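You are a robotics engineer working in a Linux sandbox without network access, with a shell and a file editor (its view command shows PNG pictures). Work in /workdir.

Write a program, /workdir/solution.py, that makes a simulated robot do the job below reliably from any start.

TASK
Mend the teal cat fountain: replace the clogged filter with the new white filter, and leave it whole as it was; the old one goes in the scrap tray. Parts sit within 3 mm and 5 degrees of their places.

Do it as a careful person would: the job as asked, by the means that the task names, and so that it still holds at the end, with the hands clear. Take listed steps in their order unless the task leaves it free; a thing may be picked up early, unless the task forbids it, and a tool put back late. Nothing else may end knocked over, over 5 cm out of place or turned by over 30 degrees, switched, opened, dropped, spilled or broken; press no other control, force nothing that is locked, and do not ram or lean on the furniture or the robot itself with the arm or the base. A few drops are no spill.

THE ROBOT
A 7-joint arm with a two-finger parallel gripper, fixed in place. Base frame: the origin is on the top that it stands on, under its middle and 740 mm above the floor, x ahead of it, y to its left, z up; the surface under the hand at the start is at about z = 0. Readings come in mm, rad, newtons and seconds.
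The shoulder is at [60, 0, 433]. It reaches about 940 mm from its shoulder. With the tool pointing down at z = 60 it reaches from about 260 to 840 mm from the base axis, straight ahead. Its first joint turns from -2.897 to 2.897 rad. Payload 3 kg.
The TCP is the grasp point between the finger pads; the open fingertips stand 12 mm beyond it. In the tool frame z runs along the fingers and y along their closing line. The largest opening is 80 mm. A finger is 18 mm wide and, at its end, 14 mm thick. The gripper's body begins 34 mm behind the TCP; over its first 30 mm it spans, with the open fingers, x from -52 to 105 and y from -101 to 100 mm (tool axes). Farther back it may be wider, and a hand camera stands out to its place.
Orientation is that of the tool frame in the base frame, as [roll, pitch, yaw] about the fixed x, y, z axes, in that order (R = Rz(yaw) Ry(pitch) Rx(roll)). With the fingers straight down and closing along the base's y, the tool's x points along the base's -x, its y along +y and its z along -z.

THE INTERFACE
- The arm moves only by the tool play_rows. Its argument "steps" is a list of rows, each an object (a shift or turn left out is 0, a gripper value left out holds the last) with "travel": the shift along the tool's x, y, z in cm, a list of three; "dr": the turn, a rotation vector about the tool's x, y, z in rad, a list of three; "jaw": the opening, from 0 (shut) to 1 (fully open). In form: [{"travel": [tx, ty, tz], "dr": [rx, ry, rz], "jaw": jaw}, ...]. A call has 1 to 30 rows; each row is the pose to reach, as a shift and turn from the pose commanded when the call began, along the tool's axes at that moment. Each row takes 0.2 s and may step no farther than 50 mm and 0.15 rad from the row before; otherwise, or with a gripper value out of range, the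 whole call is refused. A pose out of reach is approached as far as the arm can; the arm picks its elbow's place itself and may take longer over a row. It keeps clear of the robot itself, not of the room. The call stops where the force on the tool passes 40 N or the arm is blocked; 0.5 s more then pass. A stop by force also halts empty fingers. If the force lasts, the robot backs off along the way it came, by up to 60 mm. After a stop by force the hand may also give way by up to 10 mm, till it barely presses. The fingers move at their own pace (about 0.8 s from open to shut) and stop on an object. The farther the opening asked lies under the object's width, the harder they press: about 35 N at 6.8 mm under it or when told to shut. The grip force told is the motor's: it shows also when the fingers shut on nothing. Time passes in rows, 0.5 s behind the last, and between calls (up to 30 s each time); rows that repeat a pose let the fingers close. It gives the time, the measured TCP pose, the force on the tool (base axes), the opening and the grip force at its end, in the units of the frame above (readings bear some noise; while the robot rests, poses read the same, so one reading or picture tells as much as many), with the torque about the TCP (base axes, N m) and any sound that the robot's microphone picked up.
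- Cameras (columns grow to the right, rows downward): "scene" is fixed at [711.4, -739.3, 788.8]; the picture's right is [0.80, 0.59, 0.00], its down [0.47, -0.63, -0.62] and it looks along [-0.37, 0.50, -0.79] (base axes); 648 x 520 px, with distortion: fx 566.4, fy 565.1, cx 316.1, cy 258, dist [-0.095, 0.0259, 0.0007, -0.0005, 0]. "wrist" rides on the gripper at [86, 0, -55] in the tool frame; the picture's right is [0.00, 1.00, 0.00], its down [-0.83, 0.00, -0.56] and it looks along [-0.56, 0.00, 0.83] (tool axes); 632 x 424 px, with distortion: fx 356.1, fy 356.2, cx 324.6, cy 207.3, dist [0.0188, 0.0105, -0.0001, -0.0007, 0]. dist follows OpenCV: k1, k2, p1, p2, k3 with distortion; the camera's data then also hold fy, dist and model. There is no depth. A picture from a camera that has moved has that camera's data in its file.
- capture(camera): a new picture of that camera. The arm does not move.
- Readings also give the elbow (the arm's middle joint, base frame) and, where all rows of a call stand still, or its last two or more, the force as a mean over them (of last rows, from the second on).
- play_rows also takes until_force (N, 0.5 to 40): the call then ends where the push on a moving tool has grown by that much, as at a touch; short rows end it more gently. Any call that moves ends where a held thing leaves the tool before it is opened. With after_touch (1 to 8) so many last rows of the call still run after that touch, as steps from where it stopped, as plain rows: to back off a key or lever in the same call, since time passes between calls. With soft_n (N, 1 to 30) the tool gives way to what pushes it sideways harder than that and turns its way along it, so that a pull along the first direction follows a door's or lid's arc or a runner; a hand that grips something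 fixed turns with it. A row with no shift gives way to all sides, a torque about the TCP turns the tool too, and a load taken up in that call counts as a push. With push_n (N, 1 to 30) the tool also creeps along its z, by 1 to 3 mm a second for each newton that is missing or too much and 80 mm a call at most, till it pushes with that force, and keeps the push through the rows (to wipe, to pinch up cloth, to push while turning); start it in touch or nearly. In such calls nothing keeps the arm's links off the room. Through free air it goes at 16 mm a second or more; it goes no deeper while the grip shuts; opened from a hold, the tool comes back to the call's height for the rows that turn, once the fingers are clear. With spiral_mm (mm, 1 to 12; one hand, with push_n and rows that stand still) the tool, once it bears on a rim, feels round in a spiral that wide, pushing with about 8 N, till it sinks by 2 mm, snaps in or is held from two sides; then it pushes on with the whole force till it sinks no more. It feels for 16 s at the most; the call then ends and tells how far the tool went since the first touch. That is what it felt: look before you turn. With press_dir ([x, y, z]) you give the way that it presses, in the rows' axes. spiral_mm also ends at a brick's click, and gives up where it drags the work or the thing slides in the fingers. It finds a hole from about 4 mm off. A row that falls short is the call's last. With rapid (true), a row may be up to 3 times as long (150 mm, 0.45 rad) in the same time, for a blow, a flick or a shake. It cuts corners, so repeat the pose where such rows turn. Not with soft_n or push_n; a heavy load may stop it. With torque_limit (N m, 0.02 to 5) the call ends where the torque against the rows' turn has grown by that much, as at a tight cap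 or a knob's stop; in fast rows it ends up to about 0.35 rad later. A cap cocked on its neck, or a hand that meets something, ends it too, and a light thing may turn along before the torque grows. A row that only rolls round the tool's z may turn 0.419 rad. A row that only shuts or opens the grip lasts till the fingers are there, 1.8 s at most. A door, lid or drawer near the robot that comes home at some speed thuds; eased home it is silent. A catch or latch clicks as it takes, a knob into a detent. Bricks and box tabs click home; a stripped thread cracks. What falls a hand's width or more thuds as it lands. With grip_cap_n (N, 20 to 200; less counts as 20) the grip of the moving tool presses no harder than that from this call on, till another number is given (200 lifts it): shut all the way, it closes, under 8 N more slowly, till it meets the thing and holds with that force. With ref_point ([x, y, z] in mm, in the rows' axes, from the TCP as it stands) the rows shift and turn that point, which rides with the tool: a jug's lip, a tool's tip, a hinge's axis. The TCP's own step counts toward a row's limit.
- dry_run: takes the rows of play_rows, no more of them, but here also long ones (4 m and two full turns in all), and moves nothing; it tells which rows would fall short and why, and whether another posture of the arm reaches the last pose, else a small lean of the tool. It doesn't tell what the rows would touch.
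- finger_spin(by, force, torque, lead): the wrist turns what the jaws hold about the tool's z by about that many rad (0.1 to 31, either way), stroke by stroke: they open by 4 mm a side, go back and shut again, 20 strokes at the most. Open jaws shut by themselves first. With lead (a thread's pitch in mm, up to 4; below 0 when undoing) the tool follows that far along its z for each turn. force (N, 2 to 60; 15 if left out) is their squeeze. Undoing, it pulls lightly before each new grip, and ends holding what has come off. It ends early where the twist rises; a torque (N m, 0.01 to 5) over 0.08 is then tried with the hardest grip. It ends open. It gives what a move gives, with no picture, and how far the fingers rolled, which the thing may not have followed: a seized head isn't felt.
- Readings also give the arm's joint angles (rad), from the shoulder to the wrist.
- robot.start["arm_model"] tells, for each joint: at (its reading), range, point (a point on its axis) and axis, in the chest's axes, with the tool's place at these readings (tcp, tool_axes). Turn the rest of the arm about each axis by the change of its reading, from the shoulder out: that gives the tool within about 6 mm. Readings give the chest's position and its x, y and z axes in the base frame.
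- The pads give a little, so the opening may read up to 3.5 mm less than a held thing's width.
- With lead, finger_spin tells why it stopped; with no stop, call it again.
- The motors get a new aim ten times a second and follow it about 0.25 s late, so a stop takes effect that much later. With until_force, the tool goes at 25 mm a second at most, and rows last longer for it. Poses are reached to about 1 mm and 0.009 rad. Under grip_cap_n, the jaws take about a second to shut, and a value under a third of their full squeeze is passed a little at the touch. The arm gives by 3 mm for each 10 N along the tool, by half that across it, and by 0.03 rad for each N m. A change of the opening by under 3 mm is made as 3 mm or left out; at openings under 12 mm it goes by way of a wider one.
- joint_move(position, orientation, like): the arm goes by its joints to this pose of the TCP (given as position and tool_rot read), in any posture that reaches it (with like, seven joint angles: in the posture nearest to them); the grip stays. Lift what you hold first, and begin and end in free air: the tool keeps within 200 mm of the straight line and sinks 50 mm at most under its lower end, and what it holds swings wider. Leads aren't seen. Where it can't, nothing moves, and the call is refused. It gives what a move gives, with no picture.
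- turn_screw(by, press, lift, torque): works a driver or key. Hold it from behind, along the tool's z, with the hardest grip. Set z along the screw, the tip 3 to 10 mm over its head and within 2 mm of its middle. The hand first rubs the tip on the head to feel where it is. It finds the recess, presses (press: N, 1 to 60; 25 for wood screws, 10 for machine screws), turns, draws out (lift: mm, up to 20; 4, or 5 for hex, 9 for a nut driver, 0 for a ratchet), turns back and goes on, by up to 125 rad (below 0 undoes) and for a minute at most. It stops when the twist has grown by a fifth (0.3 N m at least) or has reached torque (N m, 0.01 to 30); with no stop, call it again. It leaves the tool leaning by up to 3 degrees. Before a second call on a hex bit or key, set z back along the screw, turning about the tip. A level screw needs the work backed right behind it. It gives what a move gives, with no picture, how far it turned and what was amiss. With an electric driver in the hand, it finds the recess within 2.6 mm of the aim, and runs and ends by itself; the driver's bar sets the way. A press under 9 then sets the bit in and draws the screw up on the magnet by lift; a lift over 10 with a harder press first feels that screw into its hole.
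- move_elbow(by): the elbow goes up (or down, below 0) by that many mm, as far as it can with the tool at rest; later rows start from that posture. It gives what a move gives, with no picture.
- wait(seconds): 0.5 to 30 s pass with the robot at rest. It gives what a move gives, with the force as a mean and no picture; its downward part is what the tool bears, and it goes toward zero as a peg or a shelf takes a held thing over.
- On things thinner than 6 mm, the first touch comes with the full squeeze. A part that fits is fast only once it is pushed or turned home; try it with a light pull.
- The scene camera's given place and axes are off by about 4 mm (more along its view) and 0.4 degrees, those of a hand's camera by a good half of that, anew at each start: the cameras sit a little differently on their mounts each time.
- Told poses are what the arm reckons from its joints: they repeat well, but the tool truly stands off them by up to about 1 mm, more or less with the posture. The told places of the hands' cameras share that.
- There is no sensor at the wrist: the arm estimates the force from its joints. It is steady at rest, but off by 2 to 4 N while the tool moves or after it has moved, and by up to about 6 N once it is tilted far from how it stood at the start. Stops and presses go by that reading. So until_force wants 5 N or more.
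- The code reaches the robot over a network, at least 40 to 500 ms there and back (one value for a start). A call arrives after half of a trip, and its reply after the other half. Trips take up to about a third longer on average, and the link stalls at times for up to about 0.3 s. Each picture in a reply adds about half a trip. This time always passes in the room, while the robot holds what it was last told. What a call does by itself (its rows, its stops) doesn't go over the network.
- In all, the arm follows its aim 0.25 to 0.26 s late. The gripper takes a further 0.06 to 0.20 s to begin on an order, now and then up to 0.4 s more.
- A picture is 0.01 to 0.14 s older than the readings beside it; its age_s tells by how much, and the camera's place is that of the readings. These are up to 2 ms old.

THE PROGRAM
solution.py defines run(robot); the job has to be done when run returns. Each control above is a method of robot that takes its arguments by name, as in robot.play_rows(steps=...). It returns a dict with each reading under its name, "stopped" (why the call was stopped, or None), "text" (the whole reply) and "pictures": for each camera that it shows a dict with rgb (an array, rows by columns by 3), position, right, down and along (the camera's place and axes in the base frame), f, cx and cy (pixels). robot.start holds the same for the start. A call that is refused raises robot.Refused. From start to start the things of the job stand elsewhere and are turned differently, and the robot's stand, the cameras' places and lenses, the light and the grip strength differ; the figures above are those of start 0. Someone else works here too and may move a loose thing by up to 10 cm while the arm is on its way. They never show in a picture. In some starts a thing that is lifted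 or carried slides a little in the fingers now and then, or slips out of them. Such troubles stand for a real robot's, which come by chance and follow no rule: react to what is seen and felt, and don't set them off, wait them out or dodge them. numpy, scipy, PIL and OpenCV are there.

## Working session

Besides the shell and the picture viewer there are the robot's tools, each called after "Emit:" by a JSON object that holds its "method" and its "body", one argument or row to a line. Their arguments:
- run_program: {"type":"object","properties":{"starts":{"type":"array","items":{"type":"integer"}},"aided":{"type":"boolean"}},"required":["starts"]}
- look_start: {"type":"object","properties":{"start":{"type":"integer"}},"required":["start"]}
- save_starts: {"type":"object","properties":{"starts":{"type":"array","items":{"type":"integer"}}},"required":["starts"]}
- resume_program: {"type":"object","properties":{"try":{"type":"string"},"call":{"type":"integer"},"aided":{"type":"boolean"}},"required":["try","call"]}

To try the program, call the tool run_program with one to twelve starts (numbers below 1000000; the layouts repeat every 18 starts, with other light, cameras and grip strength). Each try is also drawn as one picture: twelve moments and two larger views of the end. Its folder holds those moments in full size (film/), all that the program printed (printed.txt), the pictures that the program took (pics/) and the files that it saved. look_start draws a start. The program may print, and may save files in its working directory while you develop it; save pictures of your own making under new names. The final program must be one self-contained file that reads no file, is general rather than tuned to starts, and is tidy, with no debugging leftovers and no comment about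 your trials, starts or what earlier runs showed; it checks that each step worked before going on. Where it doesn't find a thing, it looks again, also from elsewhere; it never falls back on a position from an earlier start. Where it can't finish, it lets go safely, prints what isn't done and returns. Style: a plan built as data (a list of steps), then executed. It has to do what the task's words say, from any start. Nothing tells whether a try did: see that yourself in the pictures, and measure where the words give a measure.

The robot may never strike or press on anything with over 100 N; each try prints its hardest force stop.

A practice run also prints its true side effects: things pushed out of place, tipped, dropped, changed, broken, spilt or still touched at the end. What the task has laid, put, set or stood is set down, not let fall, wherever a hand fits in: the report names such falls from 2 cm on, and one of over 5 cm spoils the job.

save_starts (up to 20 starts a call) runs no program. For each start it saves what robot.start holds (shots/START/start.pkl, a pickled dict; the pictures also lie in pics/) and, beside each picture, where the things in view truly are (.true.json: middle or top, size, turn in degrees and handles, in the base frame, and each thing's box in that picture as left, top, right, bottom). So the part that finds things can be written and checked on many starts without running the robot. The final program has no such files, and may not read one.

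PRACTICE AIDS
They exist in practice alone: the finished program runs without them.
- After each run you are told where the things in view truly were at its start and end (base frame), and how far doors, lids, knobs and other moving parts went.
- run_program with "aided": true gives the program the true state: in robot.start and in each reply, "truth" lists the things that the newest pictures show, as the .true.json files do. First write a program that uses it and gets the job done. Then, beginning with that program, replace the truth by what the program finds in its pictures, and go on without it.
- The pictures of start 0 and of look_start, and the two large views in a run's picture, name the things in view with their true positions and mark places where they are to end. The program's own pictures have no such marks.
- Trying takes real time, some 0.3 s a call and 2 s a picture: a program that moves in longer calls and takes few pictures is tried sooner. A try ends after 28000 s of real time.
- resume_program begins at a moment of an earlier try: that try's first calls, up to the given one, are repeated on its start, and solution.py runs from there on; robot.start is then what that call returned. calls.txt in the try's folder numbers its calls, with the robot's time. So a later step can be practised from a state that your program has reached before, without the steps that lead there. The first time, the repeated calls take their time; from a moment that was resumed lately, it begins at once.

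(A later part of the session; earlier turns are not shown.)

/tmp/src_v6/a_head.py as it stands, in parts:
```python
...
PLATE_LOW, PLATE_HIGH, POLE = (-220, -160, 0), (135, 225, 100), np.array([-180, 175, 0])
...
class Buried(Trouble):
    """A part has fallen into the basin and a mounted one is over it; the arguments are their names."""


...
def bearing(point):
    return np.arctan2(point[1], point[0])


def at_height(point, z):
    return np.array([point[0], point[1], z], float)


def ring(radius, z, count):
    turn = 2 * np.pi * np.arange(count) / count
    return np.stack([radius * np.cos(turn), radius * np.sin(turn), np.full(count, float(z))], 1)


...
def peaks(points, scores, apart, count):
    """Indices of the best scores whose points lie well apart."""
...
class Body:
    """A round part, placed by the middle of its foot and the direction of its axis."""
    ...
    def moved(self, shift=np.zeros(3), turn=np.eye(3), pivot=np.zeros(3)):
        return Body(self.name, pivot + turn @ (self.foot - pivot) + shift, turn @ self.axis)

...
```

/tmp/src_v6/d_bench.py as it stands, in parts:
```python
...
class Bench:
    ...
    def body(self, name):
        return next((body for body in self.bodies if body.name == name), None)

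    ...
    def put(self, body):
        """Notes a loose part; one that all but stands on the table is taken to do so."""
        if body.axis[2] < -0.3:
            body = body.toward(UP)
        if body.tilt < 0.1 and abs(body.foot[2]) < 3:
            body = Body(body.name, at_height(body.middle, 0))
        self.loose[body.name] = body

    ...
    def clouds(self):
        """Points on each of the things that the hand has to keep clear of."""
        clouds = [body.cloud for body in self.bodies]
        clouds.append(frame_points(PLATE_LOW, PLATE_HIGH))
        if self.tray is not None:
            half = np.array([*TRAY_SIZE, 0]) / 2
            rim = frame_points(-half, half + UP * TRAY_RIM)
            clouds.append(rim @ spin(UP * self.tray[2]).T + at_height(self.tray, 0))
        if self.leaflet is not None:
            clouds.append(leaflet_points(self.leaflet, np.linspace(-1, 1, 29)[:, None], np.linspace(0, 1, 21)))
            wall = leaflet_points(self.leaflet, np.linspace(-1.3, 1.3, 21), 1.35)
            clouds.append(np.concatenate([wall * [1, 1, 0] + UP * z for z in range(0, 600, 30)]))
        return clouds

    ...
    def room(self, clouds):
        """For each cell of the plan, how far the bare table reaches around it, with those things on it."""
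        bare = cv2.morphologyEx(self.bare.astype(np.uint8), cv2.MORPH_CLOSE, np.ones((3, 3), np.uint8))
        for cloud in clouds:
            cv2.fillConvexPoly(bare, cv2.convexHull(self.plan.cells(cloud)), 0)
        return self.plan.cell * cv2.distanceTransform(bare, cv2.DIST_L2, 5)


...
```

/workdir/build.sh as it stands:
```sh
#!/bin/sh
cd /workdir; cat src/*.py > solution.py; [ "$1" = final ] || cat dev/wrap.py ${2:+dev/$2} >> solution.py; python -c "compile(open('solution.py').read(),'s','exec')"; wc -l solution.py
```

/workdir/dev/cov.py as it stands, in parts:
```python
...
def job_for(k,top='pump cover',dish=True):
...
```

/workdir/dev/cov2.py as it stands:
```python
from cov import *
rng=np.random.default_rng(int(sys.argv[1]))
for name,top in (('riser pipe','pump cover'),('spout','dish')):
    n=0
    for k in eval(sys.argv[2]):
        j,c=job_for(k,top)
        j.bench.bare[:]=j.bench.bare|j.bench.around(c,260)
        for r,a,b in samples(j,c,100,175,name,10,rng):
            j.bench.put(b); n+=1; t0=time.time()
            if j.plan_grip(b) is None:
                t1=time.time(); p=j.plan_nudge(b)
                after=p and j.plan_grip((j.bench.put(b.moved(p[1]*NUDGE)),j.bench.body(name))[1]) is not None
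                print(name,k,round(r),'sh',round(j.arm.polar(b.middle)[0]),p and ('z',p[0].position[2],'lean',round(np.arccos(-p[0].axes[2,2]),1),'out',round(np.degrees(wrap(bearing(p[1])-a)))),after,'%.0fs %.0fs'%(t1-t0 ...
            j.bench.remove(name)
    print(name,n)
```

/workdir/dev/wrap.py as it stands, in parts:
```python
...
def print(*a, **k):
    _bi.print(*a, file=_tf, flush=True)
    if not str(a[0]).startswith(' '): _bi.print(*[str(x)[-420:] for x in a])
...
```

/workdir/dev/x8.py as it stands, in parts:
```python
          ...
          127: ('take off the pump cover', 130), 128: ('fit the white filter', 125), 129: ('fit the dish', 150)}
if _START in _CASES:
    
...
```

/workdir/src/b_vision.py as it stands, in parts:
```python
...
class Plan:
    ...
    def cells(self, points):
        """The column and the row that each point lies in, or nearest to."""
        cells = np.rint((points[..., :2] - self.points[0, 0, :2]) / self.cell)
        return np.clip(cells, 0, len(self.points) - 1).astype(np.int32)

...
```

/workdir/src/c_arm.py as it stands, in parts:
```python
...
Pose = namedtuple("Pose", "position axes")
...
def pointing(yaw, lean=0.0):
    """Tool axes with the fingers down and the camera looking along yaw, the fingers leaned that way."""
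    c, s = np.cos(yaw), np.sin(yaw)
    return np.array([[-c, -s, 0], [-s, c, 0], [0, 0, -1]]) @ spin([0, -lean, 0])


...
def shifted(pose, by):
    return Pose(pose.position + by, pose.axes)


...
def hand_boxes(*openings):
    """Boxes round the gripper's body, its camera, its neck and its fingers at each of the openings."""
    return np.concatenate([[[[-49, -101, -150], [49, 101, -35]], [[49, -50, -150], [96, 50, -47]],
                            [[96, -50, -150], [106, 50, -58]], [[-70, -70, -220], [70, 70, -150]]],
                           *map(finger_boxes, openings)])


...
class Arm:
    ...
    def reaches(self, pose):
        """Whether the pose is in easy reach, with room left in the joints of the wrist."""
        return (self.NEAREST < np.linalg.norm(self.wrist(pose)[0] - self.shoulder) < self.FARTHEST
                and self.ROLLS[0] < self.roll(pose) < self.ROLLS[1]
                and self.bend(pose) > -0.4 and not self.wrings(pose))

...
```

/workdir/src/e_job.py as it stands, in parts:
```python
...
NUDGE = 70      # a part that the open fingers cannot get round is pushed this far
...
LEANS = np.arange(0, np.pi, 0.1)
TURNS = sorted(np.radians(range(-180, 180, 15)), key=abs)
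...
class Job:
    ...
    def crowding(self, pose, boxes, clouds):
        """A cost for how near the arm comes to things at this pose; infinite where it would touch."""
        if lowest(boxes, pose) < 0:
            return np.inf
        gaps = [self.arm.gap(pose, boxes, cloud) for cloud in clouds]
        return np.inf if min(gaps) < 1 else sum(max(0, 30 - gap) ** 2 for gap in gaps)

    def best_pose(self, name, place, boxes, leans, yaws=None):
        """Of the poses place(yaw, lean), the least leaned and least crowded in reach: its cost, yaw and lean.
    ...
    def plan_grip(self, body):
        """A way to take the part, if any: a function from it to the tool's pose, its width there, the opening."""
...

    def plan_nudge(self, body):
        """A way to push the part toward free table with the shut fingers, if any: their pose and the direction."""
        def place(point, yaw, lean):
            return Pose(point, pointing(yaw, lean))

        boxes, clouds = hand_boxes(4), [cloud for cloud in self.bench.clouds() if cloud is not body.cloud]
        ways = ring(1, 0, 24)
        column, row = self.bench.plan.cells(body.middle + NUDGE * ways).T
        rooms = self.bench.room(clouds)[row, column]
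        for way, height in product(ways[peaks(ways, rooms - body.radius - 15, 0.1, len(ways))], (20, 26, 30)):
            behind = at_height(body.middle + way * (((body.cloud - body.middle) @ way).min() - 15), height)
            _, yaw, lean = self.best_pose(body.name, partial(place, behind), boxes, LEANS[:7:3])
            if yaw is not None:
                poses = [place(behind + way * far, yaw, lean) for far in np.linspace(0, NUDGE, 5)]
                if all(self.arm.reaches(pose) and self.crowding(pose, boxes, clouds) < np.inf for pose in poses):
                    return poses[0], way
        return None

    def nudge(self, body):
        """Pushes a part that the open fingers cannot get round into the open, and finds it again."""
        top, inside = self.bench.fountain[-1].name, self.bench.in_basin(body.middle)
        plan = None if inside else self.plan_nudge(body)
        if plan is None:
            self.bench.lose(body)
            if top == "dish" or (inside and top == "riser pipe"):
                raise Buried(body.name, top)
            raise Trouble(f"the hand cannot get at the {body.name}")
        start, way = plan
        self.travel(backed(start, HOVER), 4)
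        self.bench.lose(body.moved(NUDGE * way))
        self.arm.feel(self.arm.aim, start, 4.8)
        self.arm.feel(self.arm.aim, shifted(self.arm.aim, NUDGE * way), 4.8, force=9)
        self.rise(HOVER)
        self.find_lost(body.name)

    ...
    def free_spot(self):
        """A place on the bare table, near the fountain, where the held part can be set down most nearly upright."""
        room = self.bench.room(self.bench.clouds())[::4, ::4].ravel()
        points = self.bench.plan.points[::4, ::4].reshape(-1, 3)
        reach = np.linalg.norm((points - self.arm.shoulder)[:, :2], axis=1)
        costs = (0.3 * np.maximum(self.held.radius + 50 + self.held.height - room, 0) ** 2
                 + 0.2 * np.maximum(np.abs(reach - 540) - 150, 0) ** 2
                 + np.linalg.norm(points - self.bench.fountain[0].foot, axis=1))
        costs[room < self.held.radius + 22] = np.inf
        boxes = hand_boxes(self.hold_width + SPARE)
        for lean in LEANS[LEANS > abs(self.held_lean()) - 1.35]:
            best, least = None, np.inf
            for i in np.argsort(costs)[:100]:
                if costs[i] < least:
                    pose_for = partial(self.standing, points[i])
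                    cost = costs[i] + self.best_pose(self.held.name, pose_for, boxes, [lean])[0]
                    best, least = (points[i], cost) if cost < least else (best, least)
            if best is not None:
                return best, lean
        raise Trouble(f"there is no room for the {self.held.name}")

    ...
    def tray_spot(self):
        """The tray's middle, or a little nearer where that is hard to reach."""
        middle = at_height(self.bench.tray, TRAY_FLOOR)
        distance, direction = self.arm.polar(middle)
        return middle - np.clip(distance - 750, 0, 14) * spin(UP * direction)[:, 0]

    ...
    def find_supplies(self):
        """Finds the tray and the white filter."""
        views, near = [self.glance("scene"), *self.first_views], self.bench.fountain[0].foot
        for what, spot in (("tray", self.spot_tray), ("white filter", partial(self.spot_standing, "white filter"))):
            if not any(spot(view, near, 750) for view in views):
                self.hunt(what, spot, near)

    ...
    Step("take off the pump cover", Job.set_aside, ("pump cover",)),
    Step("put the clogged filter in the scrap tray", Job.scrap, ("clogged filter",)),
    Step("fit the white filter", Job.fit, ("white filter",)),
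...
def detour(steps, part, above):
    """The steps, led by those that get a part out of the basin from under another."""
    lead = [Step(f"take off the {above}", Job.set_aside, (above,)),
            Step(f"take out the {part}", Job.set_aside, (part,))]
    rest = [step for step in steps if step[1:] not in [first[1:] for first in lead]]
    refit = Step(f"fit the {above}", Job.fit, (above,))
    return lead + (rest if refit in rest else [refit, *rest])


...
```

```bash
cd /workdir && python - <<'EOF'
p='src/e_job.py'; s=open(p).read()
a=s.index('    def plan_nudge(self, body):'); b=s.index('    def nudge(self, body):')
s=s[:a]+'''    def plan_nudge(self, body):
        """A way to push the part toward free table with the shut fingers, if any: their pose and the direction."""
        def cost(start, way):
            if not self.arm.reaches(start) or self.crowding(start, boxes, clouds) == np.inf:
                return np.inf
            poses = [shifted(start, way * far) for far in np.linspace(0, NUDGE, 5)]
            return sum(self.crowding(pose, boxes, others) if self.arm.reaches(pose) else np.inf for pose in poses)

        boxes, clouds, ways = hand_boxes(4), self.bench.clouds(), ring(1, 0, 24)
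        others = [cloud for cloud in clouds if cloud is not body.cloud]
        column, row = self.bench.plan.cells(body.middle + NUDGE * ways).T
        ways = ways[peaks(ways, self.bench.room(others)[row, column] - body.radius - 15, 0.1, len(ways))]
        for lean, way, height, gap in product((0, 0.3, -0.3, 0.6, -0.6), ways, (20, 26, 30), (15, 26)):
            behind = at_height(body.middle + way * (((body.cloud - body.middle) @ way).min() - gap), height)
            start = min((Pose(behind, pointing(bearing(way) + turn, lean)) for turn in TURNS),
                        key=partial(cost, way=way))
            if cost(start, way) < np.inf:
                return start, way
        return None

'''+s[b:]
s=s.replace('''                 + 0.2 * np.maximum(np.abs(reach - 540) - 150, 0) ** 2
''','''                 + 0.2 * np.maximum(np.abs(reach - 540) - 150, 0) ** 2
                 + 0.2 * np.maximum(330 - np.linalg.norm(points - POLE, axis=1), 0) ** 2
''')
open(p,'w').write(s)
p='src/d_bench.py'; s=open(p).read()
s=s.replace("np.linspace(-1.3, 1.3, 21), 1.35)","np.linspace(-3.5, 3.5, 40), 1.35)").replace("range(0, 600, 30)]","range(0, 600, 37)]")
open(p,'w').write(s)
p='src/a_head.py'; s=open(p).read()
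s=s.replace('"""A part has fallen into the basin and a mounted one is over it; the arguments are their names."""','"""A part has fallen where a mounted one keeps the hand from it; the arguments are their names."""')
open(p,'w').write(s)
p='src/e_job.py'; s=open(p).read()
s=s.replace('"""The steps, led by those that get a part out of the basin from under another."""','"""The steps, led by those that get a fallen part out from under a mounted one."""')
open(p,'w').write(s)
EOF
export PYTHONPATH=$PYTHONPATH:dev OMP_NUM_THREADS=1; cat > /tmp/t.py <<'EOF'
from cov import *
j,c=job_for(17,'riser pipe'); b=Body('spout',[355,340,0]); j.bench.put(b); t=time.time(); p=j.plan_nudge(b); print(p[0].position,p[0].axes,p[1],time.time()-t)
j.bench.put(b.moved(60*p[1])); print(j.plan_grip(j.bench.body('spout')) is not None)
for k in range(18):
    j,c=job_for(k,'basin'); j.held=Body('clogged filter',[0,0,30],[0,0,-1]); j.hold_width=45.7
    r=j.best_pose('clogged filter',partial(j.standing,j.tray_spot()),hand_boxes(60),LEANS[:7]); j.held=None
    g=j.plan_grip(j.bench.body('white filter'))
    print(k,np.round(r,1),{a:round(float(v),1) for a,v in g[0].keywords.items() if a in('lean','back')},end='; ')
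EOF
python /tmp/t.py; (python dev/cov2.py 1 "(0,2,3,5)" > /tmp/c1.txt &  python dev/cov2.py 2 "(6,11,13,17)" > /tmp/c2.txt; wait); cat /tmp/c1.txt /tmp/c2.txt | sed 's/np.float[0-9]*//g'
```

```text
riser pipe 0 131 sh 429 ('z', (30.0), 'lean', (0.0), 'out', 73) True 3s 1s
riser pipe 0 120 sh 264 None None 3s 6s
riser pipe 0 136 sh 195 None None 2s 4s
riser pipe 0 112 sh 213 None None 2s 4s
riser pipe 2 120 sh 271 None None 3s 4s
riser pipe 2 106 sh 492 ('z', (30.0), 'lean', (0.0), 'out', 88) True 5s 5s
riser pipe 3 113 sh 419 ('z', (30.0), 'lean', (0.0), 'out', 83) True 4s 3s
riser pipe 3 119 sh 608 ('z', (30.0), 'lean', (0.0), 'out', -74) False 4s 6s
riser pipe 5 163 sh 270 None None 3s 13s
riser pipe 5 134 sh 323 ('z', (30.0), 'lean', (0.0), 'out', 49) True 3s 1s
riser pipe 5 115 sh 492 ('z', (30.0), 'lean', (0.0), 'out', -74) True 5s 2s
riser pipe 5 173 sh 255 None None 3s 11s
riser pipe 5 122 sh 299 ('z', (30.0), 'lean', (0.0), 'out', -56) False 4s 7s
riser pipe 40
spout 0 129 sh 277 None None 5s 6s
spout 0 130 sh 182 None None 4s 3s
spout 0 156 sh 178 None None 4s 5s
spout 0 168 sh 257 None None 8s 5s
spout 0 175 sh 150 None None 3s 2s
spout 2 127 sh 271 None None 5s 9s
spout 2 110 sh 323 None None 7s 7s
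spout 2 165 sh 228 None None 4s 3s
spout 2 122 sh 270 None None 5s 5s
spout 2 103 sh 290 None None 6s 9s
spout 3 109 sh 570 ('z', (26.0), 'lean', (0.3), 'out', -69) True 9s 6s
spout 3 149 sh 416 ('z', (20.0), 'lean', (0.0), 'out', 93) True 7s 5s
spout 5 166 sh 227 ('z', (20.0), 'lean', (0.3), 'out', -81) True 4s 2s
spout 5 125 sh 308 ('z', (30.0), 'lean', (0.0), 'out', 70) True 8s 2s
spout 5 106 sh 300 None None 9s 9s
spout 5 109 sh 326 None None 6s 9s
spout 5 107 sh 282 None None 4s 8s
spout 5 102 sh 325 None None 8s 9s
spout 40
riser pipe 6 142 sh 279 None None 3s 10s
riser pipe 6 152 sh 311 ('z', (30.0), 'lean', (0.0), 'out', -39) True 4s 1s
riser pipe 6 139 sh 377 ('z', (30.0), 'lean', (0.0), 'out', 47) True 3s 1s
riser pipe 6 162 sh 238 None None 2s 3s
riser pipe 11 125 sh 412 ('z', (30.0), 'lean', (0.0), 'out', 52) True 3s 3s
riser pipe 11 108 sh 400 ('z', (30.0), 'lean', (0.0), 'out', -77) True 5s 4s
riser pipe 11 138 sh 371 ('z', (30.0), 'lean', (0.0), 'out', 22) True 5s 0s
riser pipe 13 111 sh 504 ('z', (30.0), 'lean', (0.0), 'out', -78) True 3s 5s
riser pipe 13 123 sh 386 ('z', (30.0), 'lean', (0.0), 'out', 63) False 3s 4s
riser pipe 13 173 sh 260 None None 4s 6s
riser pipe 40
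spout 6 121 sh 322 ('z', (30.0), 'lean', (0.0), 'out', 79) True 6s 8s
spout 6 114 sh 417 ('z', (30.0), 'lean', (0.3), 'out', 68) True 7s 6s
spout 13 112 sh 322 None None 6s 9s
spout 17 126 sh 443 ('z', (30.0), 'lean', (0.0), 'out', -75) True 8s 8s
spout 17 123 sh 410 ('z', (30.0), 'lean', (0.0), 'out', 82) True 7s 9s
spout 40Traceback (most recent call last):
  File "/tmp/t.py", line 2, in <module>
    j,c=job_for(17,'riser pipe'); b=Body('spout',[355,340,0]); j.bench.put(b); t=time.time(); p=j.plan_nudge(b); print(p[0].position,p[0].axes,p[1],time.time()-t)
                                                                                                                       ~^^^
TypeError: 'NoneType' object is not subscriptable
```

```bash
cd /workdir && export PYTHONPATH=$PYTHONPATH:dev OMP_NUM_THREADS=1; cat > /tmp/t2.py <<'EOF'
from cov import *
j,c=job_for(17,'riser pipe'); b=Body('spout',[355,340,0]); j.bench.put(b); boxes=hand_boxes(4)
way=ring(1,0,24)[1]; behind=at_height(b.middle-way*42,30)
for yaw in (105,-75):
  for far in (0,17,35,52,70):
    p=Pose(behind+way*far,pointing(np.radians(yaw)))
    print(yaw,far,j.arm.reaches(p),[round(float(j.arm.gap(p,boxes,cl)),1) for cl in j.bench.clouds()])
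others=[cl for cl in j.bench.clouds() if cl is not b.cloud]; ways=ring(1,0,24); col,row=j.bench.plan.cells(b.middle+NUDGE*ways).T
print(j.bench.room(others)[row,col], peaks(ways, j.bench.room(others)[row, col] - b.radius - 15, 0.1, len(ways)))
EOF
python /tmp/t2.py
```

```text
105 0 True [2.4, 50.8, 43.0, 51.0, 113.0, 7.2, 92.1, 253.5, 163.6, 303.6]
105 17 True [2.4, 50.8, 43.0, 51.0, 96.9, 0.0, 102.1, 252.6, 172.5, 311.4]
105 35 True [2.4, 50.8, 43.0, 51.0, 80.4, 0.0, 113.9, 251.7, 182.2, 319.0]
105 52 True [2.4, 50.8, 43.0, 51.0, 65.4, 0.0, 125.8, 250.8, 191.3, 324.7]
105 70 True [2.4, 50.8, 43.0, 51.0, 51.0, 0.0, 139.2, 249.9, 201.0, 331.5]
-75 0 False [2.4, 38.2, 31.1, 2.1, 113.0, 7.2, 92.1, 207.3, 159.0, 303.6]
-75 17 False [2.4, 38.2, 31.1, 2.1, 96.9, 0.0, 102.1, 205.6, 167.4, 311.4]
-75 35 False [2.4, 38.2, 31.1, 2.1, 80.4, 0.0, 113.9, 204.7, 176.3, 319.0]
-75 52 False [2.4, 38.2, 31.1, 2.1, 65.4, 0.0, 125.8, 203.9, 184.8, 324.7]
-75 70 False [2.4, 38.2, 31.1, 2.1, 51.0, 0.0, 139.2, 203.0, 193.9, 331.5]
[54.   38.38 25.2   6.    0.    0.    0.    0.    0.    0.    0.    6.   12.   19.18 33.6  55.18 52.73 57.54 54.   56.36 51.56 55.18 51.56 50.36] [17, 19, 15, 21, 0, 18, 16, 20, 22, 23, 1, 14]
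```

```bash
cd /workdir && export PYTHONPATH=$PYTHONPATH:dev OMP_NUM_THREADS=1; sed -i 's/j.bench.put(b); t=time.time()/j.bench.put(b); b=j.bench.body("spout"); t=time.time()/' /tmp/t.py; python /tmp/t.py | sed 's/np.float[0-9]*//g'
python - <<'EOF'
s=open('/workdir/dev/x8.py').read()
a=s.index('_CASES'); b=s.index('if _START in')
s=s[:a]+"""_CASES = {121: ('take off the riser pipe', 135), 125: ('fit the spout', 115), 128: ('fit the white filter', 125),
 130: ('take off the riser pipe', 112), 131: ('take off the spout', 112), 132: ('fit the riser pipe', 113), 133: ('fit the spout', 113)}
if _START in (129, 251, 256, 275, 258): pass
el"""+s[b:]
open('/workdir/dev/x8.py','w').write(s)
EOF
./build.sh dev x8.py
```

```text
[313.55 340.    30.  ] [[-0. -1.  0.]
 [-1.  0.  0.]
 [ 0.  0. -1.]] [1. 0. 0.] 2.738886594772339
True
0 [293.4  -0.3   0. ] {'back': 0.0, 'lean': 0.0}; 1 [1117.1   -2.1   -0.1] {'back': 0.0, 'lean': 0.0}; 2 [260.4  -0.3   0. ] {'back': 0.0, 'lean': 0.0}; 3 [359.8   1.    0. ] {'back': 0.0, 'lean': 0.0}; 4 [266.7  -0.5   0. ] {'back': 0.0, 'lean': 0.0}; 5 [266.7  -0.5   0. ] {'back': 0.0, 'lean': 0.0}; 6 [1154.4    2.1    0.2] {'back': 0.0, 'lean': 0.2}; 7 [369.4   1.3   0. ] {'back': 0.0, 'lean': -0.1}; 8 [656.9  -0.5   0.2] {'back': 0.0, 'lean': 0.0}; 9 [234.1   0.    0. ] {'back': 0.0, 'lean': 0.0}; 10 [1044.7    0.    -0.1] {'back': 0.0, 'lean': 0.0}; 11 [1527.4    1.     0.2] {'back': 0.0, 'lean': 0.0}; 12 [260.6   0.    0. ] {'back': 0.0, 'lean': 0.0}; 13 [745.4   0.3   0. ] {'back': 0.0, 'lean': 0.0}; 14 [656.    0.5   0. ] {'back': 0.0, 'lean': 0.0}; 15 [329.5  -1.    0. ] {'back': 0.0, 'lean': 0.0}; 16 [823.7   0.    0.1] {'back': 0.0, 'lean': 0.0}; 17 [864.    2.4   0. ] {'back': 0.0, 'lean': 0.0}; 1732 solution.py
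```

Emit:
{"method": "run_program", "body": {
  "starts": [121,125,128,129,130,131,132,133,251,256,275,258],
  "aided": true
}}

```text
start 121: the program ran to its end; ended at 445 s after 186 calls; force stops 0; side effects: none; picture: runs/070_start121/film.png
truly, at the start (base frame, mm): cat fountain basin middle [293.0, 363.0, 32.0], turned 18.0 degrees; white filter middle [487.0, 453.0, 16.0], turned -154.0 degrees; drinking dish middle [293.0, 363.0, 85.0], turned 18.0 degrees; pump cover middle [293.0, 363.0, 27.0], turned 18.0 degrees; fountain spout middle [293.0, 363.0, 109.0], turned 18.0 degrees; scrap top [393.0, 659.0, 4.0], turned 69.0 degrees; leaflet middle [49.0, 531.0, 133.0], turned 31.0 degrees
truly, at the end (base frame, mm): cat fountain basin middle [293.0, 362.0, 32.0], turned 18.0 degrees; drinking dish middle [293.0, 361.0, 85.0], turned 45.0 degrees; pump cover middle [293.0, 362.0, 27.0], turned 16.0 degrees; fountain spout middle [293.0, 362.0, 109.0], turned 19.0 degrees; clogged filter middle [392.0, 658.0, 20.0], turned 104.0 degrees; scrap top [393.0, 659.0, 4.0], turned 69.0 degrees; leaflet middle [49.0, 531.0, 133.0], turned 31.0 degrees; scrap tray middle [393.0, 659.0, 11.0], turned 69.0 degrees
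DROP ['take off the riser pipe', 135] [348.6 240.   94.7] fountain [292.4 363.    0. ]
While trying to take off the riser pipe: the riser pipe slipped out of the fingers.
While trying to take off the pump cover: the pump cover slipped out of the fingers.
While trying to fit the dish: the dish slipped out of the fingers.
The fountain is whole with the white filter in it; the clogged one is in the scrap tray.

start 125: the program ran to its end; ended at 619 s after 235 calls; force stops 0; side effects: none; picture: runs/070_start125/film.png
truly, at the start (base frame, mm): cat fountain basin middle [325.0, 451.0, 32.0], turned 47.0 degrees; white filter middle [525.0, 439.0, 16.0], turned 26.0 degrees; drinking dish middle [325.0, 451.0, 85.0], turned 47.0 degrees; pump cover middle [325.0, 451.0, 27.0], turned 47.0 degrees; fountain spout middle [325.0, 451.0, 109.0], turned 47.0 degrees; scrap top [361.0, 701.0, 4.0], turned 12.0 degrees; leaflet middle [62.0, 555.0, 133.0], turned 50.0 degrees
truly, at the end (base frame, mm): cat fountain basin middle [325.0, 451.0, 32.0], turned 47.0 degrees; drinking dish middle [325.0, 451.0, 85.0], turned 51.0 degrees; pump cover middle [325.0, 451.0, 27.0], turned 47.0 degrees; fountain spout middle [325.0, 451.0, 109.0], turned 43.0 degrees; clogged filter middle [357.0, 689.0, 20.0], turned 132.0 degrees; scrap top [361.0, 701.0, 4.0], turned 12.0 degrees; leaflet middle [62.0, 555.0, 133.0], turned 50.0 degrees; scrap tray middle [361.0, 701.0, 11.0], turned 12.0 degrees
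DROP ['fit the spout', 115] [354.1 339.6 133.8] fountain [324.7 451.2   0. ]
While trying to fit the spout: the spout slipped out of the fingers.
DETOUR ('spout', 'dish')
The fountain is whole with the white filter in it; the clogged one is in the scrap tray.

start 128: the program ran to its end; ended at 432 s after 166 calls; force stops 0; side effects: none; picture: runs/070_start128/film.png
truly, at the start (base frame, mm): cat fountain basin middle [274.0, 327.0, 32.0], turned 65.0 degrees; white filter middle [426.0, 481.0, 16.0], turned -31.0 degrees; drinking dish middle [275.0, 327.0, 85.0], turned 65.0 degrees; pump cover middle [274.0, 327.0, 27.0], turned 65.0 degrees; fountain spout middle [274.0, 327.0, 109.0], turned 65.0 degrees; scrap top [331.0, 603.0, 4.0], turned 111.0 degrees; leaflet middle [130.0, 705.0, 133.0], turned 50.0 degrees; scrap tray middle [331.0, 603.0, 11.0], turned 111.0 degrees
truly, at the end (base frame, mm): cat fountain basin middle [274.0, 327.0, 32.0], turned 65.0 degrees; drinking dish middle [274.0, 327.0, 85.0], turned 65.0 degrees; pump cover middle [274.0, 327.0, 27.0], turned 65.0 degrees; fountain spout middle [274.0, 327.0, 109.0], turned 65.0 degrees; clogged filter middle [330.0, 601.0, 20.0], turned 65.0 degrees; scrap top [331.0, 603.0, 4.0], turned 111.0 degrees; scrap tray middle [331.0, 603.0, 11.0], turned 111.0 degrees; leaflet middle [130.0, 705.0, 133.0], turned 50.0 degrees
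DROP ['fit the white filter', 125] [362.4 417.   87.2] fountain [274.6 327.9   0. ]
While trying to fit the white filter: the white filter slipped out of the fingers.
The fountain is whole with the white filter in it; the clogged one is in the scrap tray.

start 129: the program ran to its end; ended at 1370 s after 342 calls; force stops 0; side effects: none; picture: runs/070_start129/film.png
truly, at the start (base frame, mm): cat fountain basin middle [143.0, 520.0, 32.0], turned -81.0 degrees; white filter middle [163.0, 297.0, 16.0], turned 177.0 degrees; drinking dish middle [143.0, 520.0, 85.0], turned -81.0 degrees; pump cover middle [143.0, 520.0, 27.0], turned -81.0 degrees; fountain spout middle [143.0, 520.0, 109.0], turned -81.0 degrees; scrap top [361.0, 256.0, 4.0], turned -60.0 degrees
truly, at the end (base frame, mm): cat fountain basin middle [143.0, 520.0, 32.0], turned -81.0 degrees; white filter middle [142.0, 520.0, 23.0], turned 172.0 degrees; drinking dish middle [-48.0, 468.0, 10.0], turned -126.0 degrees; pump cover middle [378.0, 649.0, 20.0], turned -129.0 degrees; riser pipe middle [72.0, 708.0, 31.0], turned -81.0 degrees; fountain spout middle [-47.0, 660.0, 12.0], turned -81.0 degrees; clogged filter middle [361.0, 257.0, 20.0], turned -96.0 degrees; scrap top [361.0, 256.0, 4.0], turned -60.0 degrees; leaflet middle [490.0, 572.0, 133.0], turned -101.0 degrees; scrap tray middle [361.0, 256.0, 11.0], turned -60.0 degrees; soap dish middle [530.0, 970.0, 12.0], turned -102.0 degrees
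While trying to fit the pump cover: the pump cover slipped out of the fingers.
While trying to fit the pump cover: the hand cannot get at the pump cover.
While trying to fit the pump cover: the hand cannot get at the pump cover.
While trying to fit the pump cover: the hand cannot get at the pump cover.
While trying to fit the pump cover: the hand cannot get at the pump cover.
While trying to fit the pump cover: the pump cover does not stay put.
While trying to fit the pump cover: the hand cannot get at the pump cover.
Not done: fit the pump cover; fit the riser pipe; fit the dish; fit the spout; take the hand clear.

start 130: the program ran to its end; ended at 779 s after 113 calls; force stops 0; side effects: none; picture: runs/070_start130/film.png
truly, at the start (base frame, mm): cat fountain basin middle [237.0, 351.0, 32.0], turned 45.0 degrees; white filter middle [355.0, 477.0, 16.0], turned 14.0 degrees; drinking dish middle [237.0, 351.0, 85.0], turned 45.0 degrees; pump cover middle [237.0, 351.0, 27.0], turned 45.0 degrees; fountain spout middle [237.0, 351.0, 109.0], turned 45.0 degrees; scrap top [483.0, 594.0, 4.0], turned 26.0 degrees; leaflet middle [61.0, 505.0, 133.0], turned 48.0 degrees
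truly, at the end (base frame, mm): cat fountain basin middle [237.0, 351.0, 32.0], turned 45.0 degrees; white filter middle [355.0, 477.0, 16.0], turned 14.0 degrees; drinking dish middle [480.0, 372.0, 10.0], turned 45.0 degrees; pump cover middle [237.0, 351.0, 27.0], turned 45.0 degrees; riser pipe middle [412.0, 369.0, 20.0], turned 87.0 degrees; fountain spout middle [433.0, 228.0, 12.0], turned 45.0 degrees; scrap top [483.0, 594.0, 4.0], turned 26.0 degrees; leaflet middle [61.0, 505.0, 133.0], turned 48.0 degrees
DROP ['take off the riser pipe', 112] [346.8 369.   95.3] fountain [236.1 351.6   0. ]
While trying to take off the riser pipe: the riser pipe slipped out of the fingers.
While trying to take off the riser pipe: the riser pipe does not stay put.
While trying to take off the riser pipe: the arm did not get there (out of reach).
While trying to take off the riser pipe: the arm did not get there (out of reach).
While trying to take off the riser pipe: the arm did not get there (out of reach).
While trying to take off the riser pipe: the arm did not get there (out of reach).
While trying to take off the riser pipe: the arm did not get there (out of reach).
Not done: take off the riser pipe; take off the pump cover; put the clogged filter in the scrap tray; fit the white filter; fit the pump cover; fit the riser pipe; fit the dish; fit the spout; take the hand clear.

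start 131: the program ran to its end; ended at 526 s after 212 calls; force stops 0; side effects: none; picture: runs/070_start131/film.png
truly, at the start (base frame, mm): cat fountain basin middle [423.0, 129.0, 32.0], turned -3.0 degrees; white filter middle [631.0, 78.0, 16.0], turned -102.0 degrees; drinking dish middle [423.0, 129.0, 85.0], turned -3.0 degrees; pump cover middle [423.0, 129.0, 27.0], turned -3.0 degrees; fountain spout middle [423.0, 129.0, 109.0], turned -3.0 degrees; scrap top [776.0, 119.0, 4.0], turned 26.0 degrees
truly, at the end (base frame, mm): cat fountain basin middle [423.0, 128.0, 32.0], turned -3.0 degrees; drinking dish middle [423.0, 129.0, 85.0], turned 6.0 degrees; pump cover middle [423.0, 128.0, 27.0], turned -8.0 degrees; fountain spout middle [423.0, 128.0, 109.0], turned -8.0 degrees; clogged filter middle [776.0, 121.0, 20.0], turned -49.0 degrees; scrap top [776.0, 119.0, 4.0], turned 26.0 degrees; leaflet middle [426.0, 373.0, 133.0], turned 2.0 degrees; scrap tray middle [776.0, 119.0, 11.0], turned 26.0 degrees
DROP ['take off the spout', 112] [463.1  24.5 133.7] fountain [422.9 129.    0. ]
While trying to take off the spout: the spout slipped out of the fingers.
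While trying to take off the pump cover: the pump cover slipped out of the fingers.
The fountain is whole with the white filter in it; the clogged one is in the scrap tray.

start 132: the program ran to its end; ended at 458 s after 194 calls; force stops 0; side effects: none; picture: runs/070_start132/film.png
truly, at the start (base frame, mm): cat fountain basin middle [285.0, 325.0, 32.0], turned 42.0 degrees; white filter middle [545.0, 631.0, 16.0], turned -123.0 degrees; drinking dish middle [285.0, 325.0, 85.0], turned 42.0 degrees; pump cover middle [285.0, 325.0, 27.0], turned 42.0 degrees; riser pipe middle [285.0, 325.0, 78.0], turned 42.0 degrees; fountain spout middle [285.0, 325.0, 109.0], turned 42.0 degrees; scrap top [408.0, 720.0, 4.0], turned 62.0 degrees; leaflet middle [80.0, 559.0, 133.0], turned 29.0 degrees; scrap tray middle [408.0, 720.0, 11.0], turned 62.0 degrees
truly, at the end (base frame, mm): cat fountain basin middle [285.0, 325.0, 32.0], turned 42.0 degrees; drinking dish middle [285.0, 326.0, 85.0], turned 50.0 degrees; pump cover middle [285.0, 325.0, 27.0], turned 42.0 degrees; riser pipe middle [285.0, 325.0, 78.0], turned 33.0 degrees; fountain spout middle [285.0, 325.0, 109.0], turned 42.0 degrees; clogged filter middle [408.0, 708.0, 20.0], turned 105.0 degrees; scrap top [408.0, 720.0, 4.0], turned 62.0 degrees; leaflet middle [80.0, 559.0, 133.0], turned 29.0 degrees
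DROP ['fit the riser pipe', 113] [347.8 418.4  87.7] fountain [284.4 325.    0. ]
While trying to fit the riser pipe: the riser pipe slipped out of the fingers.
While trying to fit the dish: the dish slipped out of the fingers.
The fountain is whole with the white filter in it; the clogged one is in the scrap tray.

start 133: the program ran to its end; ended at 450 s after 193 calls; force stops 0; side effects: none; picture: runs/070_start133/film.png
truly, at the start (base frame, mm): cat fountain basin middle [204.0, 650.0, 32.0], turned -132.0 degrees; white filter middle [258.0, 168.0, 16.0], turned -96.0 degrees; drinking dish middle [204.0, 650.0, 85.0], turned -132.0 degrees; pump cover middle [204.0, 650.0, 27.0], turned -132.0 degrees; fountain spout middle [204.0, 650.0, 109.0], turned -132.0 degrees; scrap top [234.0, 422.0, 4.0], turned -162.0 degrees; leaflet middle [481.0, 567.0, 133.0], turned -92.0 degrees; scrap tray middle [234.0, 422.0, 11.0], turned -162.0 degrees; paperweight middle [480.0, 20.0, 31.0], turned -78.0 degrees
truly, at the end (base frame, mm): cat fountain basin middle [204.0, 650.0, 32.0], turned -132.0 degrees; drinking dish middle [205.0, 650.0, 85.0], turned -132.0 degrees; pump cover middle [204.0, 650.0, 27.0], turned -132.0 degrees; fountain spout middle [204.0, 650.0, 109.0], turned -137.0 degrees; clogged filter middle [236.0, 420.0, 20.0], turned -132.0 degrees; scrap top [234.0, 422.0, 4.0], turned -162.0 degrees; leaflet middle [481.0, 567.0, 133.0], turned -92.0 degrees; scrap tray middle [234.0, 422.0, 11.0], turned -162.0 degrees
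DROP ['fit the spout', 113] [131.2 562.4 133.1] fountain [204.5 648.1   0. ]
While trying to fit the spout: the spout slipped out of the fingers.
The fountain is whole with the white filter in it; the clogged one is in the scrap tray.

start 251: the program ran to its end; ended at 346 s after 151 calls; force stops 0; side effects: none; picture: runs/070_start251/film.png
truly, at the start (base frame, mm): cat fountain basin middle [325.0, 451.0, 32.0], turned 47.0 degrees; white filter middle [525.0, 439.0, 16.0], turned 26.0 degrees; drinking dish middle [325.0, 451.0, 85.0], turned 47.0 degrees; pump cover middle [325.0, 451.0, 27.0], turned 47.0 degrees; fountain spout middle [325.0, 451.0, 109.0], turned 47.0 degrees; scrap top [361.0, 701.0, 4.0], turned 12.0 degrees; leaflet middle [62.0, 555.0, 133.0], turned 50.0 degrees
truly, at the end (base frame, mm): cat fountain basin middle [325.0, 451.0, 32.0], turned 47.0 degrees; drinking dish middle [325.0, 452.0, 85.0], turned 47.0 degrees; pump cover middle [325.0, 451.0, 27.0], turned 46.0 degrees; fountain spout middle [325.0, 451.0, 109.0], turned 47.0 degrees; clogged filter middle [356.0, 690.0, 20.0], turned 62.0 degrees; scrap top [361.0, 701.0, 4.0], turned 12.0 degrees; leaflet middle [62.0, 555.0, 133.0], turned 50.0 degrees; scrap tray middle [361.0, 701.0, 11.0], turned 12.0 degrees
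The fountain is whole with the white filter in it; the clogged one is in the scrap tray.

start 256: the program ran to its end; ended at 339 s after 162 calls; force stops 0; side effects: none; picture: runs/070_start256/film.png
truly, at the start (base frame, mm): cat fountain basin middle [237.0, 351.0, 32.0], turned 45.0 degrees; white filter middle [355.0, 477.0, 16.0], turned 14.0 degrees; drinking dish middle [237.0, 351.0, 85.0], turned 45.0 degrees; pump cover middle [237.0, 351.0, 27.0], turned 45.0 degrees; fountain spout middle [237.0, 351.0, 109.0], turned 45.0 degrees; scrap top [483.0, 594.0, 4.0], turned 26.0 degrees; leaflet middle [61.0, 505.0, 133.0], turned 48.0 degrees; soap dish middle [-283.0, 255.0, 12.0], turned 33.0 degrees
truly, at the end (base frame, mm): cat fountain basin middle [237.0, 351.0, 32.0], turned 45.0 degrees; drinking dish middle [236.0, 350.0, 85.0], turned 44.0 degrees; pump cover middle [237.0, 351.0, 27.0], turned 45.0 degrees; fountain spout middle [237.0, 351.0, 109.0], turned 45.0 degrees; clogged filter middle [482.0, 595.0, 20.0], turned 45.0 degrees; scrap top [483.0, 594.0, 4.0], turned 26.0 degrees; leaflet middle [61.0, 505.0, 133.0], turned 48.0 degrees; scrap tray middle [483.0, 594.0, 11.0], turned 26.0 degrees
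While trying to fit the riser pipe: the fingers missed the riser pipe.
The fountain is whole with the white filter in it; the clogged one is in the scrap tray.

start 275: the program ran to its end; ended at 326 s after 151 calls; force stops 0; side effects: none; picture: runs/070_start275/film.png
truly, at the start (base frame, mm): cat fountain basin middle [423.0, 129.0, 32.0], turned -3.0 degrees; white filter middle [631.0, 78.0, 16.0], turned -102.0 degrees; drinking dish middle [423.0, 129.0, 85.0], turned -3.0 degrees; pump cover middle [423.0, 129.0, 27.0], turned -3.0 degrees; fountain spout middle [423.0, 129.0, 109.0], turned -3.0 degrees; scrap top [776.0, 119.0, 4.0], turned 26.0 degrees; scrap tray middle [776.0, 119.0, 11.0], turned 26.0 degrees
truly, at the end (base frame, mm): cat fountain basin middle [423.0, 129.0, 32.0], turned -3.0 degrees; drinking dish middle [423.0, 129.0, 85.0], turned -4.0 degrees; pump cover middle [423.0, 129.0, 27.0], turned -3.0 degrees; fountain spout middle [423.0, 129.0, 109.0], turned -3.0 degrees; clogged filter middle [776.0, 119.0, 20.0], turned 56.0 degrees; scrap top [776.0, 119.0, 4.0], turned 26.0 degrees; leaflet middle [426.0, 373.0, 133.0], turned 2.0 degrees; scrap tray middle [776.0, 119.0, 11.0], turned 26.0 degrees
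The fountain is whole with the white filter in it; the clogged one is in the scrap tray.

start 258: the program ran to its end; ended at 2366 s after 220 calls; force stops 0; side effects: cf cover on the floor; picture: runs/070_start258/film.png
truly, at the start (base frame, mm): cat fountain basin middle [285.0, 325.0, 32.0], turned 42.0 degrees; white filter middle [545.0, 631.0, 16.0], turned -123.0 degrees; drinking dish middle [285.0, 325.0, 85.0], turned 42.0 degrees; pump cover middle [285.0, 325.0, 27.0], turned 42.0 degrees; fountain spout middle [285.0, 325.0, 109.0], turned 42.0 degrees; scrap top [408.0, 720.0, 4.0], turned 62.0 degrees
truly, at the end (base frame, mm): cat fountain basin middle [285.0, 325.0, 32.0], turned 42.0 degrees; white filter middle [545.0, 631.0, 16.0], turned -123.0 degrees; drinking dish middle [502.0, 420.0, 10.0], turned 42.0 degrees; riser pipe middle [528.0, 252.0, 31.0], turned 42.0 degrees; fountain spout middle [455.0, 180.0, 12.0], turned 42.0 degrees; clogged filter middle [285.0, 325.0, 23.0], turned 42.0 degrees; scrap top [408.0, 720.0, 4.0], turned 62.0 degrees; leaflet middle [80.0, 559.0, 133.0], turned 29.0 degrees
While trying to take off the pump cover: the pump cover slipped out of the fingers.
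While trying to take off the pump cover: the pump cover does not stay put.
While trying to take off the pump cover: the pump cover does not stay put.
While trying to take off the pump cover: the pump cover does not stay put.
While trying to take off the pump cover: the hand cannot get at the pump cover.
While trying to take off the pump cover: the pump cover does not stay put.
While trying to take off the pump cover: the hand cannot get at the pump cover.
Not done: take off the pump cover; put the clogged filter in the scrap tray; fit the white filter; fit the pump cover; fit the riser pipe; fit the dish; fit the spout; take the hand clear.
```

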